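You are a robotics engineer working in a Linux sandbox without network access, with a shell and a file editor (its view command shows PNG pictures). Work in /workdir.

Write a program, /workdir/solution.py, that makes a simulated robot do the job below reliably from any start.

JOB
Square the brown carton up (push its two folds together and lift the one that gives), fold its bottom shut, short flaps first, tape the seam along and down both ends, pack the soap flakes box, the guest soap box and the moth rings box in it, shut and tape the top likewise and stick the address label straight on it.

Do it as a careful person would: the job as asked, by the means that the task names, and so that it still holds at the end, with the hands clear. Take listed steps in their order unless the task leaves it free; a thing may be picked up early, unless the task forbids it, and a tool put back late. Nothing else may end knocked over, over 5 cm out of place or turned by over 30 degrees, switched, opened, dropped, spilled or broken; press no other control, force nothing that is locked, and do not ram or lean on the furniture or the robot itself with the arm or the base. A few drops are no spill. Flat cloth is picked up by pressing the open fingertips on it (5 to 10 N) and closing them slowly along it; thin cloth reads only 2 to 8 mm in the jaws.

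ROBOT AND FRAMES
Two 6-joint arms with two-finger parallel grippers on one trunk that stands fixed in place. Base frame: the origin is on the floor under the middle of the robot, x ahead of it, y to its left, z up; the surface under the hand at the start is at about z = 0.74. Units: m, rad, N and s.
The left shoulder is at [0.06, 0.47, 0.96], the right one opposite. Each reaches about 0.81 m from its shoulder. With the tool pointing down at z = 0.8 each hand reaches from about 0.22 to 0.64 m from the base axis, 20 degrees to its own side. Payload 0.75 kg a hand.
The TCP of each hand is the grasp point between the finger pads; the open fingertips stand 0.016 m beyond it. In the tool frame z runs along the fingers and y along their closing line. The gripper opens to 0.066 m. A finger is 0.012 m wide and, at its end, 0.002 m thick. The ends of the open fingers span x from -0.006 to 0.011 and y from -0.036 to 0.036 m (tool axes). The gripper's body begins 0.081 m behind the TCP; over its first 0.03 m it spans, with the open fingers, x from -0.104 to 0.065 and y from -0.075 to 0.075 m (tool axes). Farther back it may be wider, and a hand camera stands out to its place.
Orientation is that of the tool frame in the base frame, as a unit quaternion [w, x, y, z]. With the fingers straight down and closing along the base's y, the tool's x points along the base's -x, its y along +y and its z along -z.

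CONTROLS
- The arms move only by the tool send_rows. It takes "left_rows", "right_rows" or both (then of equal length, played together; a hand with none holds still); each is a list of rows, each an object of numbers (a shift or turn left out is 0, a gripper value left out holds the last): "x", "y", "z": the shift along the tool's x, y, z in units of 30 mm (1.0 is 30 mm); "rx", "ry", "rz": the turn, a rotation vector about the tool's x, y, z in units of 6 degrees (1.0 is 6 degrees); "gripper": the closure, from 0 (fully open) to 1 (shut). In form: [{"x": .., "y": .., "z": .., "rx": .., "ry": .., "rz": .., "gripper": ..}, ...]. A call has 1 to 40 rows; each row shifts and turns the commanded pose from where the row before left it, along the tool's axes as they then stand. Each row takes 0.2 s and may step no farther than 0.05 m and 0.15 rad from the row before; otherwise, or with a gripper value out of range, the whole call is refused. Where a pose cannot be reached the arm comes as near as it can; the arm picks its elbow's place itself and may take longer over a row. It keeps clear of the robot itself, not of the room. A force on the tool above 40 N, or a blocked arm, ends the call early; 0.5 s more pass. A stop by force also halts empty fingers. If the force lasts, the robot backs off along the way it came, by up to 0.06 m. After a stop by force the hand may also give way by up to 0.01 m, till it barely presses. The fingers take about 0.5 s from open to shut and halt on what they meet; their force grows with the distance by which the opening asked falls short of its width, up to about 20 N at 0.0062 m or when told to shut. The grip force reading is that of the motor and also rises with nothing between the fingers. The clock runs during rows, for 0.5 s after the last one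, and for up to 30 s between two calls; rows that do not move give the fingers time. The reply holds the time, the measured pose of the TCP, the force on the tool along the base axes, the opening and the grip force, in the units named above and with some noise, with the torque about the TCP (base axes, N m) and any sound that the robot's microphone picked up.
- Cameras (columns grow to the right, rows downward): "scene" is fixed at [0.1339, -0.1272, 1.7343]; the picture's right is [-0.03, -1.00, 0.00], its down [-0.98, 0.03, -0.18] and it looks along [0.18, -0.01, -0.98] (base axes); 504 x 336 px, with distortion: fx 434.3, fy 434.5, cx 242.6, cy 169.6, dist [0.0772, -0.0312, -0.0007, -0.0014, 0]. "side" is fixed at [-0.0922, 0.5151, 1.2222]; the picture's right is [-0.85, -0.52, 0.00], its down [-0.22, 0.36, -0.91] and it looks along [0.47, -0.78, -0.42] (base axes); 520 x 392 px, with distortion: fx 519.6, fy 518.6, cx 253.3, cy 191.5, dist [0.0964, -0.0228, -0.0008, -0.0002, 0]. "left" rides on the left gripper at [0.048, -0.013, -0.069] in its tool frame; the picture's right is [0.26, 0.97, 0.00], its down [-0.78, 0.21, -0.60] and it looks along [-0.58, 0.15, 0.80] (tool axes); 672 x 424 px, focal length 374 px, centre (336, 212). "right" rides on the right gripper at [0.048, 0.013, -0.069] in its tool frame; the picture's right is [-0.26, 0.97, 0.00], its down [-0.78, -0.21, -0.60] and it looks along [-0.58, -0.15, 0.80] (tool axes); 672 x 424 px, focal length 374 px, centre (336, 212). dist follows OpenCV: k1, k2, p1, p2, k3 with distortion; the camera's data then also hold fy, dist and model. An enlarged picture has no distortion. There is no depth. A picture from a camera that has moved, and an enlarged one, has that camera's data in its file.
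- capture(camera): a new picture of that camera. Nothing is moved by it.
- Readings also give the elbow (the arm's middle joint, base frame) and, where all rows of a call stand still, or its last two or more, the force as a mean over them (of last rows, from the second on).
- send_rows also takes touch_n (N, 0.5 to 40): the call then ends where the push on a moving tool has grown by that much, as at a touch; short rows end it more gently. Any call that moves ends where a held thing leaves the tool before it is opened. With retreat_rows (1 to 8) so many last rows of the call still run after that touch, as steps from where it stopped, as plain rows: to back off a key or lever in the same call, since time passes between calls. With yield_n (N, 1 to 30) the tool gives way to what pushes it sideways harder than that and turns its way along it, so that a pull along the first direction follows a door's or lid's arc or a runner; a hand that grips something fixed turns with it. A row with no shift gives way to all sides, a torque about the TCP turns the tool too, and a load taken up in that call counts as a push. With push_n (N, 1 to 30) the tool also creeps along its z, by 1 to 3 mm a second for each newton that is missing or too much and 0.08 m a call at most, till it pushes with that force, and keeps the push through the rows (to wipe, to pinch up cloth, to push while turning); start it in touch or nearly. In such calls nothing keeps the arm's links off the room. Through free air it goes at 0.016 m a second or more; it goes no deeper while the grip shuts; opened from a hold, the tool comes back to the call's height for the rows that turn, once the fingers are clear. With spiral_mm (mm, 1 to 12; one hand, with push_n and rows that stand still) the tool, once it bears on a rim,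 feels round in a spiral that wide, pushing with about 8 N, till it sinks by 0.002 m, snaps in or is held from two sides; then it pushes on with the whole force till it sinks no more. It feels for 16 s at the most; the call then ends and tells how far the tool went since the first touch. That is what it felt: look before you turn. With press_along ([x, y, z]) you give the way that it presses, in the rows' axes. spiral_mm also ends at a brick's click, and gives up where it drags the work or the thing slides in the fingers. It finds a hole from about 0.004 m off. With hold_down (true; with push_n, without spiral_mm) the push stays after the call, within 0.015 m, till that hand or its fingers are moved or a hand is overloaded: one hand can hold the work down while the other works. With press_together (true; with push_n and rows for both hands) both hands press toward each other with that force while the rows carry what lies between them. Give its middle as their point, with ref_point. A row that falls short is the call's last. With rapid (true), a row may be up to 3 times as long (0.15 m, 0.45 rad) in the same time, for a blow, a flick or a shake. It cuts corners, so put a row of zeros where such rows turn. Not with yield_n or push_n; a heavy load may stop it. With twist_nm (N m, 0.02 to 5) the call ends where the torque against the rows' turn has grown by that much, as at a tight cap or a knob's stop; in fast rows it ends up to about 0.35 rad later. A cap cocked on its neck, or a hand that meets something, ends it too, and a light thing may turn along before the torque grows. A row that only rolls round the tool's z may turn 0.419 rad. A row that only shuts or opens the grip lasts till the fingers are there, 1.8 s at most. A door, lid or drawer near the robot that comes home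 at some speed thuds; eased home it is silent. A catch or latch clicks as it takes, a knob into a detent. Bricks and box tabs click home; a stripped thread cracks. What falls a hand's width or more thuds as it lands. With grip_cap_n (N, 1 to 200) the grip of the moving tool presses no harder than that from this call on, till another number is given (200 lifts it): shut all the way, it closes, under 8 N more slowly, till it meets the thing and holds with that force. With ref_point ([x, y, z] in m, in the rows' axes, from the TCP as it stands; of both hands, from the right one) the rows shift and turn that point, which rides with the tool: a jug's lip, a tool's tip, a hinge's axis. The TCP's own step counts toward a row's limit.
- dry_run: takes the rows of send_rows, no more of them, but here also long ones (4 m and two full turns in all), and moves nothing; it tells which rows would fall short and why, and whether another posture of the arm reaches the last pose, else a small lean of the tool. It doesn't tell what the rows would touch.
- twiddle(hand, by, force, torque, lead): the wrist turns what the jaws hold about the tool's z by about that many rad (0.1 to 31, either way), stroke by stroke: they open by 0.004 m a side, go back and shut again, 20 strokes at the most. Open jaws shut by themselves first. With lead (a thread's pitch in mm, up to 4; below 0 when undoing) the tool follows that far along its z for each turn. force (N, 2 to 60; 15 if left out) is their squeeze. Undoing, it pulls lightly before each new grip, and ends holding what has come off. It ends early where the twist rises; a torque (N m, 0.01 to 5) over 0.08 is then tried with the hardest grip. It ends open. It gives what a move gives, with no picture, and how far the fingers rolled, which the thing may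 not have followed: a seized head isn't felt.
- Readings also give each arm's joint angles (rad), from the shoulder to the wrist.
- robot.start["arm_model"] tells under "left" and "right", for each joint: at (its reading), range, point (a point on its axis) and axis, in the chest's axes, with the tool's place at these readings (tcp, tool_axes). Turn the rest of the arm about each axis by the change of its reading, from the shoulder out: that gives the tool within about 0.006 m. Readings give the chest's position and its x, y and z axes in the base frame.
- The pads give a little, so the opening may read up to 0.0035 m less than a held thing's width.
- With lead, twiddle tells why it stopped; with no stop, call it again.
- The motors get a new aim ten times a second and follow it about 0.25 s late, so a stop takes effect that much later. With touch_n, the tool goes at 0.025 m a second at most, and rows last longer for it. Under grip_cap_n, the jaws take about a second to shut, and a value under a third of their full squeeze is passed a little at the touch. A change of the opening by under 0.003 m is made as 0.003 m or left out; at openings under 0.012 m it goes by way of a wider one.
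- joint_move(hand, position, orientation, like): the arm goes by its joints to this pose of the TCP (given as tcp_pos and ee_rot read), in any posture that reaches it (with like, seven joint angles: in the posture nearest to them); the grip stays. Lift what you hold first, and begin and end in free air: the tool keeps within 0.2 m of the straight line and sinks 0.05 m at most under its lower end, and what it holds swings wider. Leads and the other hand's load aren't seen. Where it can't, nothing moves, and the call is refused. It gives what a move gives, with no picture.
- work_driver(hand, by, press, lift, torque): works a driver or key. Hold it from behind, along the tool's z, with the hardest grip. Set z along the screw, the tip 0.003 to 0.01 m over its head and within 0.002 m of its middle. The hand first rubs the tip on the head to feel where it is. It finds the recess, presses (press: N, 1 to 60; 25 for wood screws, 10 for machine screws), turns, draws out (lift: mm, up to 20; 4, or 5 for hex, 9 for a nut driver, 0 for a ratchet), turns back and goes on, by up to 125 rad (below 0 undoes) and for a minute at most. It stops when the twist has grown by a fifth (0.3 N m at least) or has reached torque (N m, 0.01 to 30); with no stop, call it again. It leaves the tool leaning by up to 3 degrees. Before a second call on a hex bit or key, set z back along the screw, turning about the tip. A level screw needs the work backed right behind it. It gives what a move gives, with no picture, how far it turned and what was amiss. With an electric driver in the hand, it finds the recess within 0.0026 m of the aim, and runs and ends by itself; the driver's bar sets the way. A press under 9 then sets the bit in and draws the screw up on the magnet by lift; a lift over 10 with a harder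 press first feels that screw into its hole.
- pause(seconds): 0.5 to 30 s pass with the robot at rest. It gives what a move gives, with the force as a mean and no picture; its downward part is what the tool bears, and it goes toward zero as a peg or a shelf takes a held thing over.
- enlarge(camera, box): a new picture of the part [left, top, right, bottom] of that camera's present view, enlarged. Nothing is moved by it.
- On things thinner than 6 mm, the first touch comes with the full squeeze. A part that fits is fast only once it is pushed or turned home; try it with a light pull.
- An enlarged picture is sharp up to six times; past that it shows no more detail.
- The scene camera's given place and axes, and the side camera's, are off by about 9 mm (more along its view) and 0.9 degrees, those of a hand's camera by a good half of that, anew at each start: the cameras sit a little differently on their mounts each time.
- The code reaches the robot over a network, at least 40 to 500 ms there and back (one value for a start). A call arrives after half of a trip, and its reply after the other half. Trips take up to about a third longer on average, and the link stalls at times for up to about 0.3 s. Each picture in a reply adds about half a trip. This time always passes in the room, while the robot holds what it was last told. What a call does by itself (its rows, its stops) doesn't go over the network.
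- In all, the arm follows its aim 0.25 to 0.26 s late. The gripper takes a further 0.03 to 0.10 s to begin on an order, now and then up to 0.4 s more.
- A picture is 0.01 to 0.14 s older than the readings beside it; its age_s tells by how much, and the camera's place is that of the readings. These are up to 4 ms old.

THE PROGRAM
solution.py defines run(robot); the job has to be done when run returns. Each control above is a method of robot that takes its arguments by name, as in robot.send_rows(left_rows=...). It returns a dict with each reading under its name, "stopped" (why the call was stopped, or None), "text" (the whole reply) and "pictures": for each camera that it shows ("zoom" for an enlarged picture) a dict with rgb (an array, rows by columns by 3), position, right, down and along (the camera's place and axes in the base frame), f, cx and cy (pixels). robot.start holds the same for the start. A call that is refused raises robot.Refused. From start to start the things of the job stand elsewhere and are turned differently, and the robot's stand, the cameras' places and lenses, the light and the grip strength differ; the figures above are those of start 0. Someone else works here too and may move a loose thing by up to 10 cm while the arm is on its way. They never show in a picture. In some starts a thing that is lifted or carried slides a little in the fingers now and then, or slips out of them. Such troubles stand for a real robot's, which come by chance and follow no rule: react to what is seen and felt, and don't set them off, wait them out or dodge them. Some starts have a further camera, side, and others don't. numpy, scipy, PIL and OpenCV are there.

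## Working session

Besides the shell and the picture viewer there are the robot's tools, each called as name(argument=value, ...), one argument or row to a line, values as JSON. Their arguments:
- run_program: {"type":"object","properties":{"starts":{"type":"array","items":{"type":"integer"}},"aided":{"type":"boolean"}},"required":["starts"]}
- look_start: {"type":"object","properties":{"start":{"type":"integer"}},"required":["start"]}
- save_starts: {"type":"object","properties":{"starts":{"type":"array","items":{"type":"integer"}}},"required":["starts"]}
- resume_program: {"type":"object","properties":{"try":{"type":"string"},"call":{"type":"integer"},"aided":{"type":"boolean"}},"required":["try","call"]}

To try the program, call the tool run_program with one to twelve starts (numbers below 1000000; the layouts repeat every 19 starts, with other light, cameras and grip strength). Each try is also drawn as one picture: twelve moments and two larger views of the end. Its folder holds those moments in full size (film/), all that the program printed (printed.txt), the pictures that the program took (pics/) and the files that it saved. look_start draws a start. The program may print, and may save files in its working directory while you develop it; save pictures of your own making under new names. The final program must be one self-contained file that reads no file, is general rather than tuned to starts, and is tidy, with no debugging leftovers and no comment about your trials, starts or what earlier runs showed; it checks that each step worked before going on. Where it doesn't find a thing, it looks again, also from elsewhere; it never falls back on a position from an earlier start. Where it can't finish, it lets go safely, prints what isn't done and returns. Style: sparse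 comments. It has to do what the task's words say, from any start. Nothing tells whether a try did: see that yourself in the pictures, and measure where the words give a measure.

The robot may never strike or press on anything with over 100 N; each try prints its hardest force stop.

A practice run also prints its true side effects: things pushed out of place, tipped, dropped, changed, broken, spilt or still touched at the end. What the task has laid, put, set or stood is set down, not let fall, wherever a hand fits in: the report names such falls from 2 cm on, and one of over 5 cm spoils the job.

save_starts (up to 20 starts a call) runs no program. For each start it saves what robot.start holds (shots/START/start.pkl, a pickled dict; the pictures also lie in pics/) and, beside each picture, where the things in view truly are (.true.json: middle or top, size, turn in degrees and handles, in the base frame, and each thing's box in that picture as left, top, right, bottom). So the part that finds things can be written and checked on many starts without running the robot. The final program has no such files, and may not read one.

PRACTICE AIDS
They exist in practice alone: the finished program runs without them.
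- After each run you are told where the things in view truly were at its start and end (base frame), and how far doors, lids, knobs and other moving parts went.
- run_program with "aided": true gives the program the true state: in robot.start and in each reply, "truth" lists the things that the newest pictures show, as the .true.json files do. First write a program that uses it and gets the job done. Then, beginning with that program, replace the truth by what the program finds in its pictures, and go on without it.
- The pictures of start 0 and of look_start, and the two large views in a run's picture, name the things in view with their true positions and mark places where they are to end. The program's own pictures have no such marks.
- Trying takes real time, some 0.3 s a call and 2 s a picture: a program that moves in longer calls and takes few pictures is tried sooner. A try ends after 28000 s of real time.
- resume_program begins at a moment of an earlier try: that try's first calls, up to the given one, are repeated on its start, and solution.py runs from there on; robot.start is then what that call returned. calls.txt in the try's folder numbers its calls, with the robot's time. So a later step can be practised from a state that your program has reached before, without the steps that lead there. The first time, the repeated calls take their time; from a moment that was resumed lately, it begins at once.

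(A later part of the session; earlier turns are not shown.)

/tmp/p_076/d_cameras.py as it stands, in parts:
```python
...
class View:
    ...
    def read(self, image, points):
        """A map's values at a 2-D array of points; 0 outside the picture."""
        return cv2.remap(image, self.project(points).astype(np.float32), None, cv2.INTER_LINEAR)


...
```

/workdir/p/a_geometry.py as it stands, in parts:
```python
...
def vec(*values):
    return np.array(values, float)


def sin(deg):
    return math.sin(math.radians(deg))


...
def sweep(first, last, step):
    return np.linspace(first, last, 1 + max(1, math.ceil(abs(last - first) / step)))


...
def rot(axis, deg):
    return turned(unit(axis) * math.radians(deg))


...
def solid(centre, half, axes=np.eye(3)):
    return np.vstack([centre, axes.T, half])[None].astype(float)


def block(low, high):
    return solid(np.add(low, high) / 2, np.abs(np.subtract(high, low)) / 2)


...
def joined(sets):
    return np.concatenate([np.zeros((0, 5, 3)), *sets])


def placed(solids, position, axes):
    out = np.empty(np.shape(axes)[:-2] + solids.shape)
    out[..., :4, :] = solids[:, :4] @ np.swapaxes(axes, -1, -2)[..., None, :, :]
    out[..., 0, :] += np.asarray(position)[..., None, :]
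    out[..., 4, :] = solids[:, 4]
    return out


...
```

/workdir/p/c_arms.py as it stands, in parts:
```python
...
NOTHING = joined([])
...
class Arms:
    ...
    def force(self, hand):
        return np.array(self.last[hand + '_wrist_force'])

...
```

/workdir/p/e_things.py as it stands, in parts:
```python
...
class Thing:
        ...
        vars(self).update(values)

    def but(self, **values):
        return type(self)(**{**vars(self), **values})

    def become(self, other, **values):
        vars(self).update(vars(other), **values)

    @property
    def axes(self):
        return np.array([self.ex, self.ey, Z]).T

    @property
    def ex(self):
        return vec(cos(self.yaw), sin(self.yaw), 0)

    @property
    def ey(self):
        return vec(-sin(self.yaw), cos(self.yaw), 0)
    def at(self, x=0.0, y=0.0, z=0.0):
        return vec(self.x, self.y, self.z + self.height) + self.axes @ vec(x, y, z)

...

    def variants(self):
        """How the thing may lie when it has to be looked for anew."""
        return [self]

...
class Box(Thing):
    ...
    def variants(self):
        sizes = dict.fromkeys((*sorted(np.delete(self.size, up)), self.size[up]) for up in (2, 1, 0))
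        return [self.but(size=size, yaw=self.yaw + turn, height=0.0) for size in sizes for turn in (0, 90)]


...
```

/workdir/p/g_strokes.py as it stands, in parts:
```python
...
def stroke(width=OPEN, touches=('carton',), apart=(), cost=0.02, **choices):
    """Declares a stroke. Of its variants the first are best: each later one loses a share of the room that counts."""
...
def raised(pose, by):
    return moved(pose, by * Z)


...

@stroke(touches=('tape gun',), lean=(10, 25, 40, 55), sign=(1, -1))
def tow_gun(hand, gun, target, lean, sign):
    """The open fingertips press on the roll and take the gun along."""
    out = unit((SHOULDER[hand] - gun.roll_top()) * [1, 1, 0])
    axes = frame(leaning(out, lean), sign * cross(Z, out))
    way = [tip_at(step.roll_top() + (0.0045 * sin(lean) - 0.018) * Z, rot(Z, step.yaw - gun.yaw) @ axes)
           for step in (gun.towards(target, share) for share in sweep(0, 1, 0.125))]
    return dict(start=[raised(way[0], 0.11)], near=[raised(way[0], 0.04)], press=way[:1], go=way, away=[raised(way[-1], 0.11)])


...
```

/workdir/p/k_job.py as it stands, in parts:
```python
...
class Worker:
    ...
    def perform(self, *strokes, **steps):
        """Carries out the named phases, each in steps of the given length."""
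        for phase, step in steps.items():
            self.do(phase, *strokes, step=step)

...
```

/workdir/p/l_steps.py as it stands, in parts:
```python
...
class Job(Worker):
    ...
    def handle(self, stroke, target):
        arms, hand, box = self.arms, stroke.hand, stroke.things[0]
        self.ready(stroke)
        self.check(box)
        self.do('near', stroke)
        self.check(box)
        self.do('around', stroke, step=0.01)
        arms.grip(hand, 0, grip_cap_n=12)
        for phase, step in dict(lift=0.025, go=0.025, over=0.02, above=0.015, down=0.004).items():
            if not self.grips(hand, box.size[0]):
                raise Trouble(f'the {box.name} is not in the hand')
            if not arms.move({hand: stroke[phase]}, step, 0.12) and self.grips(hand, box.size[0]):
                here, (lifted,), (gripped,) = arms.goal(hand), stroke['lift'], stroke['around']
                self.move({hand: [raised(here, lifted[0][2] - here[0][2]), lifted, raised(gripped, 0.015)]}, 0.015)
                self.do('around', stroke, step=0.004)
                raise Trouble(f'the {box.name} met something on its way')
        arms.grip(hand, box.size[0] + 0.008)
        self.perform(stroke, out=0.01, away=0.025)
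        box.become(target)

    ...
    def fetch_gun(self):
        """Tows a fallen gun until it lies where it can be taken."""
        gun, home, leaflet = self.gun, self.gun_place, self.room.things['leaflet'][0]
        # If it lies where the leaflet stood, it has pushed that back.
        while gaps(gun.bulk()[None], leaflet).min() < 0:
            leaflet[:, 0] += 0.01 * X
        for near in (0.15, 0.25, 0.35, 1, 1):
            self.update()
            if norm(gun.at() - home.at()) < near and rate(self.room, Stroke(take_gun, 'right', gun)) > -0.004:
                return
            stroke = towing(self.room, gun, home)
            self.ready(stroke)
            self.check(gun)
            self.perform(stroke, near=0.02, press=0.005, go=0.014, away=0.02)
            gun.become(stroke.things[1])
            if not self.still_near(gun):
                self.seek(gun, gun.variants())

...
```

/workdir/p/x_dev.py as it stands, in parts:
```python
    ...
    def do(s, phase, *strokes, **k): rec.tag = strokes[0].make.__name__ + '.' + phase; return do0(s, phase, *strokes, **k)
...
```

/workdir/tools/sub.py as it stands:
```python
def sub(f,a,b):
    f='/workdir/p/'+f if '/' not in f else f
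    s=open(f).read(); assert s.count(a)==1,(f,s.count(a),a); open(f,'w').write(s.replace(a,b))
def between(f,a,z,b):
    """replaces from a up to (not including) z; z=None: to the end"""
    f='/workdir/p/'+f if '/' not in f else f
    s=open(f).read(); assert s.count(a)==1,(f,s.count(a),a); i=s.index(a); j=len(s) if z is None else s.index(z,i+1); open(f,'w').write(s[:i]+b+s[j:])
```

View /workdir/view/a.png

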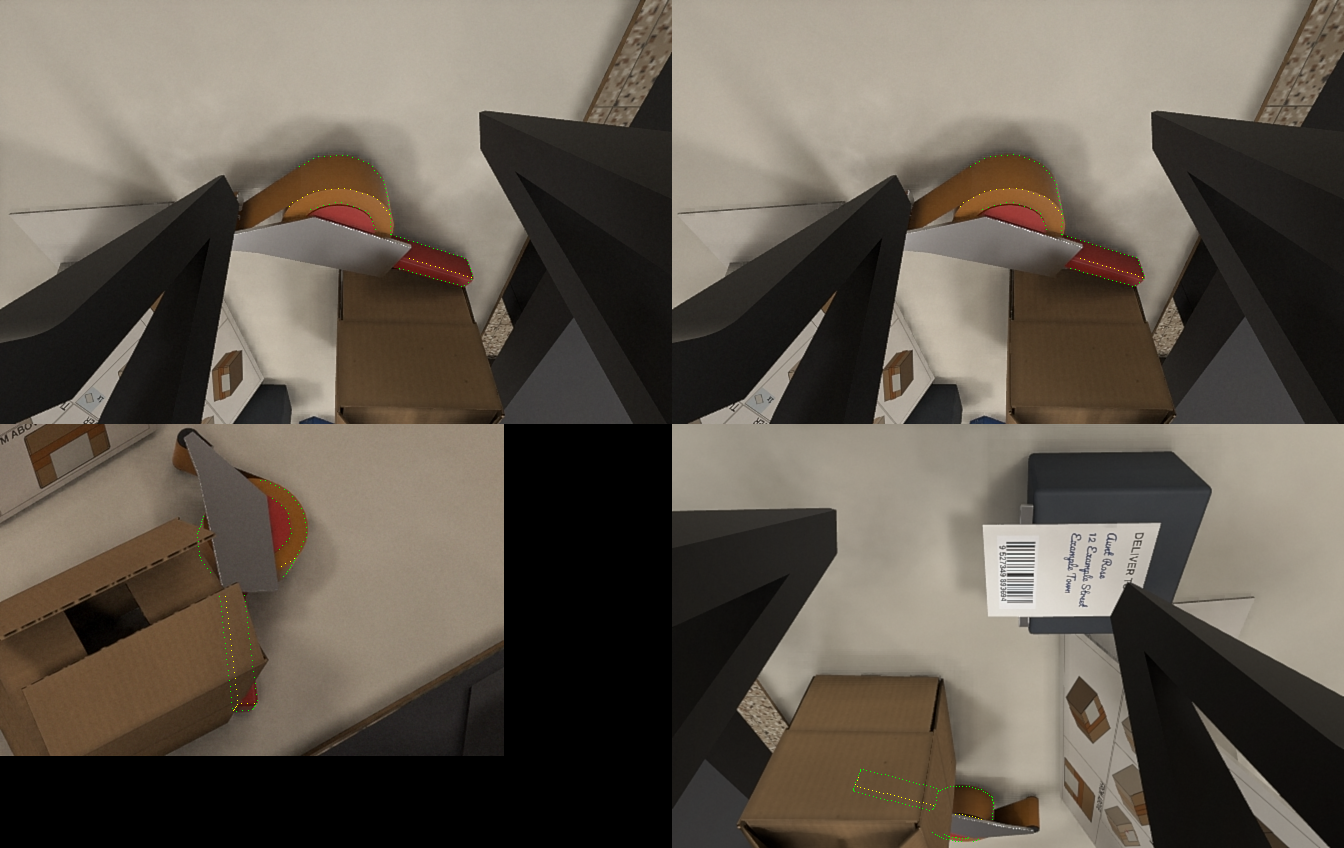

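```bash
cd /workdir && export OMP_NUM_THREADS=1 && cat > /tmp/ed.py <<'E'
exec(open('/workdir/tools/sub.py').read())
between('e_things.py','''    @property
    def height(self):
        return 0.023 if self.flipped else 0.029''','''    def variants(self):
        return [self.but(yaw=yaw''','''    PLATE_AND_STRIP = joined([block((0.045, -0.026, -0.029), (0.17, 0.043, -0.026)),
                              solid(vec(0.19, -0.002, -0.028), (0.05, 0.025, 0.002), rot(Z, -30)),
                              solid(vec(0.195, 0.015, 0), (0.045, 0.002, 0.025), rot(Z, -55))])

    @property
    def height(self):
        return 0.021 if self.flipped else 0.029

    def lie(self):
        return rot(Y, -3.5) @ rot(X, 180) if self.flipped else np.eye(3)

    def shape(self):
        return placed(self.SHAPE, 0 * Z, self.lie())

    def bulk(self):
        return placed(self.BULK, self.at(), self.axes @ self.lie())

    def roll_top(self):
        return self.at(*self.lie() @ self.ROLL) + 0.026 * Z

    def screen(self):
        return placed(self.PLATE_AND_STRIP, self.at(), self.axes @ self.lie()) if self.flipped else NOTHING

''')
sub('g_strokes.py','''@stroke(touches=('tape gun',), lean=(10, 25, 40, 55), sign=(1, -1))
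def tow_gun(hand, gun, target, lean, sign):''','''@stroke(touches=('tape gun',), cost=0.1, lean=(10, 25, 40, 55), sign=(1, -1))
def tow_gun(hand, gun, target, lean, sign, depth=0.006):''')
sub('g_strokes.py','(0.0045 * sin(lean) - 0.018) * Z','(0.0045 * sin(lean) - depth) * Z')
sub('g_strokes.py','near=[raised(way[0], 0.04)], press=way[:1], go=way, away=[raised(way[-1], 0.11)])','near=[raised(way[0], 0.02)], press=way[:1], go=way, away=[raised(way[-1], 0.11)])')
sub('l_steps.py','''            self.perform(stroke, near=0.02, press=0.005, go=0.014, away=0.02)
''','''            self.do('near', stroke)
            self.do('press', stroke, step=0.004) if False else None
''')
sub('l_steps.py','''            self.do('press', stroke, step=0.004) if False else None
''','''            for depth in sweep(-0.003, 0.021, 0.003):
                stroke.variant = dict(stroke.variant, depth=depth)
                self.do('press', stroke, step=0.004)
                if self.arms.force(stroke.hand)[2] > 16:
                    break
            self.perform(stroke, go=0.014, away=0.02)
''')
E
cat tools/sub.py; python /tmp/ed.py; sed -n '/^class Gun/,/^class HeldGun/p' p/e_things.py; sed -n 30,60p runs/096_start78/log.txt | cut -c1-200; sed -n 55,85p runs/097_start78/log.txt | cut -c1-200
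```

```text
def sub(f,a,b):
    f='/workdir/p/'+f if '/' not in f else f
    s=open(f).read(); assert s.count(a)==1,(f,s.count(a),a); open(f,'w').write(s.replace(a,b))
def between(f,a,z,b):
    """replaces from a up to (not including) z; z=None: to the end"""
    f='/workdir/p/'+f if '/' not in f else f
    s=open(f).read(); assert s.count(a)==1,(f,s.count(a),a); i=s.index(a); j=len(s) if z is None else s.index(z,i+1); open(f,'w').write(s[:i]+b+s[j:])
class Gun(Thing):
    """Its origin is the middle of the handle; x points ahead, and the roller lies toward -y unless it is flipped over."""
    name, colours, flipped = 'tape gun', [RED] + [ORANGE] * 6 + [RED] * 4, False
    HANDLE, ROLL, ROLLER = solid(0 * Z, (0.0643, 0.0096, 0.0143)), vec(0.1238, 0.0275, 0), vec(0.229, -0.035, 0)
    SHAPE = joined([HANDLE, disc(ROLL, 0.052, 0.024, 6), disc(ROLL, 0.0355, 0.025, 4)])
    BULK = joined([HANDLE, disc(ROLL, 0.052, 0.029, 4), solid(vec(0.187, -0.021, 0), (0.057, 0.014, 0.029), rot(Z, -18))])

    PLATE_AND_STRIP = joined([block((0.045, -0.026, -0.029), (0.17, 0.043, -0.026)),
                              solid(vec(0.19, -0.002, -0.028), (0.05, 0.025, 0.002), rot(Z, -30)),
                              solid(vec(0.195, 0.015, 0), (0.045, 0.002, 0.025), rot(Z, -55))])

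    @property
    def height(self):
        return 0.021 if self.flipped else 0.029

    def lie(self):
        return rot(Y, -3.5) @ rot(X, 180) if self.flipped else np.eye(3)

    def shape(self):
        return placed(self.SHAPE, 0 * Z, self.lie())

    def bulk(self):
        return placed(self.BULK, self.at(), self.axes @ self.lie())

    def roll_top(self):
        return self.at(*self.lie() @ self.ROLL) + 0.026 * Z

    def screen(self):
        return placed(self.PLATE_AND_STRIP, self.at(), self.axes @ self.lie()) if self.flipped else NOTHING

    def variants(self):
        return [self.but(yaw=yaw, flipped=flipped) for flipped in (False, True) for yaw in range(-150, 181, 30)]


class HeldGun(Gun):
344 NOTE to hold_end Try 1 of 6: the right hand was stopped on its way.
345    recover joint R[2, 0, 3] w0.0
346    recover send_ L[0, 0, -5] w66.1
347    recover send_ R[-5, 2, -6] w0.0
363    to watch send_ L[6, 4, 2] w66.1
363 READY watch left {'side': 0, 'steep': 48, 'flip': 1} 15
364    to watch send_ R[-5, 1, -5] w65.9
365    to watch send_ R[-4, -11, 2] w65.9
365 READY watch right {'side': 0, 'steep': 48, 'flip': -1} 15
370    to watch send_ L[-5, -1, -7] w66.1
371    to watch send_ R[6, -1, 6] w65.9
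373 LOOK#5 carton 335,-152,-91.0 w88 n52 r87 f42 l87 -> 334,-152,-91.0 w88 n52 r86 f41 l87 share 0.94 s | T [0.26, -0.149, 0.864] -91.0 t90 w89/89 F52 R87 B42 L88
374    to watch send_ L[-8, 12, -8] w66.1
374 READY watch left {'side': 0, 'steep': 48, 'flip': 1} 15
375    to watch send_ R[7, 2, 3] w65.9
375 READY watch right {'side': 0, 'steep': 48, 'flip': 1} 15
379 LOOK#6 carton 334,-152,-91.0 w88 n52 r86 f41 l87 -> 335,-153,-91.0 w88 n52 r84 f41 l81 share 0.91 slr | T [0.26, -0.149, 0.864] -91.0 t90 w89/89 F52 R87 B42 L88
379 RECOVERED cart 335,-152,-91.0 w88 n52 r87 f41 l87 T [0.26, -0.149, 0.864] -91.0 t90 w89/89 F52 R87 B42 L88; labe 535,150,-89.6 T -; tape 235,-357,-54.5 T [0.3, -0.418, 0.769] -55.0 t0; soap 454,29
380    to tow_gun send_ R[6, 2, 0] w65.9
380 READY tow_gun right {'lean': 10, 'sign': -1} 15
383 LOOK#7 tape gun 235,-357,-54.5 -> 235,-358,-54.5 share 0.83 sr | T [0.3, -0.418, 0.769] -55.0 t0
384    tow_gun.near send_ R[2, 0, 4] w65.9
385    tow_gun.press send_ R[-2, -1, 8] w65.7
385 STOP send_rows stopped in row 10 (right hand): the force on the tool passed its limit at 41 N (the readings are from after the stop); the commanded pose is now the measured one []
385 NOTE tow_gun.press Try 2 of 6: a hand was stopped.
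386    recover joint R[-2, 0, 0] w65.9
387    recover send_ R[0, 0, -6] w65.9
388    recover send_ L[8, 2, 5] w66.1
389    recover send_ R[-6, 2, -7] w65.9
404    to watch send_ L[5, 4, 2] w66.1
404 READY watch left {'side': 0, 'steep': 48, 'flip': 1} 15
392 READY watch left {'side': 0, 'steep': 48, 'flip': -1} 15
393    to watch send_ R[1, 0, -4] w65.9
394    to watch send_ R[5, 0, -2] w65.9
394 READY watch right {'side': 0, 'steep': 48, 'flip': 1} 15
398    to watch send_ L[8, 1, 6] w66.1
399    to watch send_ R[4, 0, 0] w65.9
405    to watch send_ R[0, 0, 4] w65.9
405 READY watch right {'side': 0, 'steep': 48, 'flip': 1} 15
408 SEEK tape gun 335,-240,-46.7  | T [0.371, -0.328, 0.767] -22.0 t176
417    to watch send_ L[5, 4, 2] w66.1
417 READY watch left {'side': 0, 'steep': 48, 'flip': 1} 15
418    to watch send_ R[-4, -10, 3] w65.9
419    to watch send_ R[-3, -10, 2] w65.9
419 READY watch right {'side': 0, 'steep': 48, 'flip': -1} 15
424    to watch send_ L[-6, -1, -6] w66.1
425    to watch send_ R[6, -2, 5] w65.9
427 LOOK#5 carton 337,-148,-90.7 w88 n52 r89 f42 l89 -> 337,-147,-90.7 w88 n52 r87 f41 l87 share 0.93 s | T [0.263, -0.144, 0.864] -91.0 t90 w89/89 F52 R87 B42 L88
428    to watch send_ L[-7, 11, -6] w66.1
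428 READY watch left {'side': 0, 'steep': 48, 'flip': 1} 15
429    to watch send_ R[7, 1, 4] w65.9
429 READY watch right {'side': 0, 'steep': 48, 'flip': 1} 15
433 LOOK#6 carton 337,-147,-90.7 w88 n52 r87 f41 l87 -> 337,-146,-90.7 w88 n53 r83 f41 l81 share 0.86 slr | T [0.263, -0.144, 0.864] -91.0 t90 w89/89 F52 R87 B42 L88
433 RECOVERED cart 337,-146,-90.7 w88 n53 r86 f41 l87 T [0.263, -0.144, 0.864] -91.0 t90 w89/89 F52 R87 B42 L88; labe 535,150,-89.6 T -; tape 335,-240,-46.7 T [0.371, -0.328, 0.767] -22.0 t176; soap 4
434    to tow_gun send_ R[1, 0, 4] w65.9
435    to tow_gun joint R[1, -1, 4] w65.9
436    to tow_gun send_ R[0, 1, 6] w65.9
436 READY tow_gun right {'lean': 55, 'sign': -1} 13
442 LOOK#7 tape gun 335,-240,-46.7 -> 345,-241,-48.4 share 0.36 slsl | T [0.371, -0.328, 0.767] -22.0 t176
442 NOTE to tow_gun Try 2 of 6: the tape gun is not to be seen.
443    recover send_ L[7, 1, 7] w66.1
444    recover send_ R[0, 2, -7] w65.9
```

```bash
cd /workdir && export OMP_NUM_THREADS=1 && python - <<'E'
exec(open('/workdir/tools/sub.py').read())
sub('e_things.py','''rot(Z, -18))])

    PLATE_AND''','''rot(Z, -18))])
    PLATE_AND''')
E
cat tools/build.py; python tools/build.py final; wc solution.py; head -30 solution.py; time python tools/smoke.py 3 2>&1 | tail -5 | cut -c1-300
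```

```text
"""build.py final | dev [LAST] [RUN:STEP ...]"""
import sys,glob,base64,zlib,re
a=sys.argv[1:]; src=''.join(open(f).read() for f in sorted(glob.glob('/workdir/p/[a-l]_*.py')))
if a[0]=='final': src+=open('/workdir/p/m_run.py').read()
else:
    R=[]; last=[x for x in a[1:] if x.isdigit()]; drop=[x[5:] for x in a if x.startswith('drop=')]
    for run,step in (x.split(':') for x in a[1:] if ':' in x):
        d=f'/workdir/runs/{run}'; R.append(base64.b64encode(zlib.compress(open(f'{d}/state{step}.pkl','rb').read())).decode())
        print('try',run,'call',re.search(rf'^(\d+) STEP {step} .*',open(d+'/log.txt').read(),re.M).group(0))
    src+=f'DROP={drop[0] if drop else None}\nRESUME={R!r}\nLAST={last[0] if last else None}\n'+open('/workdir/p/x_dev.py').read()
compile(src,'solution.py','exec'); open('/workdir/solution.py','w').write(src); print(len(src.split('\n')),'lines')
2669 lines
  2668  14894 126215 solution.py
"""Squares up a flat carton, tapes its bottom, packs three boxes, tapes its top and labels it."""
import collections
import functools
import itertools
import math
import re

import cv2
import numpy as np
from scipy.spatial.transform import Rotation

X, Y, Z = np.eye(3)
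TABLE = 0.74


class Trouble(Exception):
    """A step that did not work out."""


# ---------------------------------------------------------------- geometry
# Angles are in degrees, except for joints and rotation vectors. A pose is (position, axes).

def vec(*values):
    return np.array(values, float)


def sin(deg):
    return math.sin(math.radians(deg))


The carton is packed, taped and labelled.
calls 694
real	0m52.595s
user	0m52.490s
sys	0m0.048s
```

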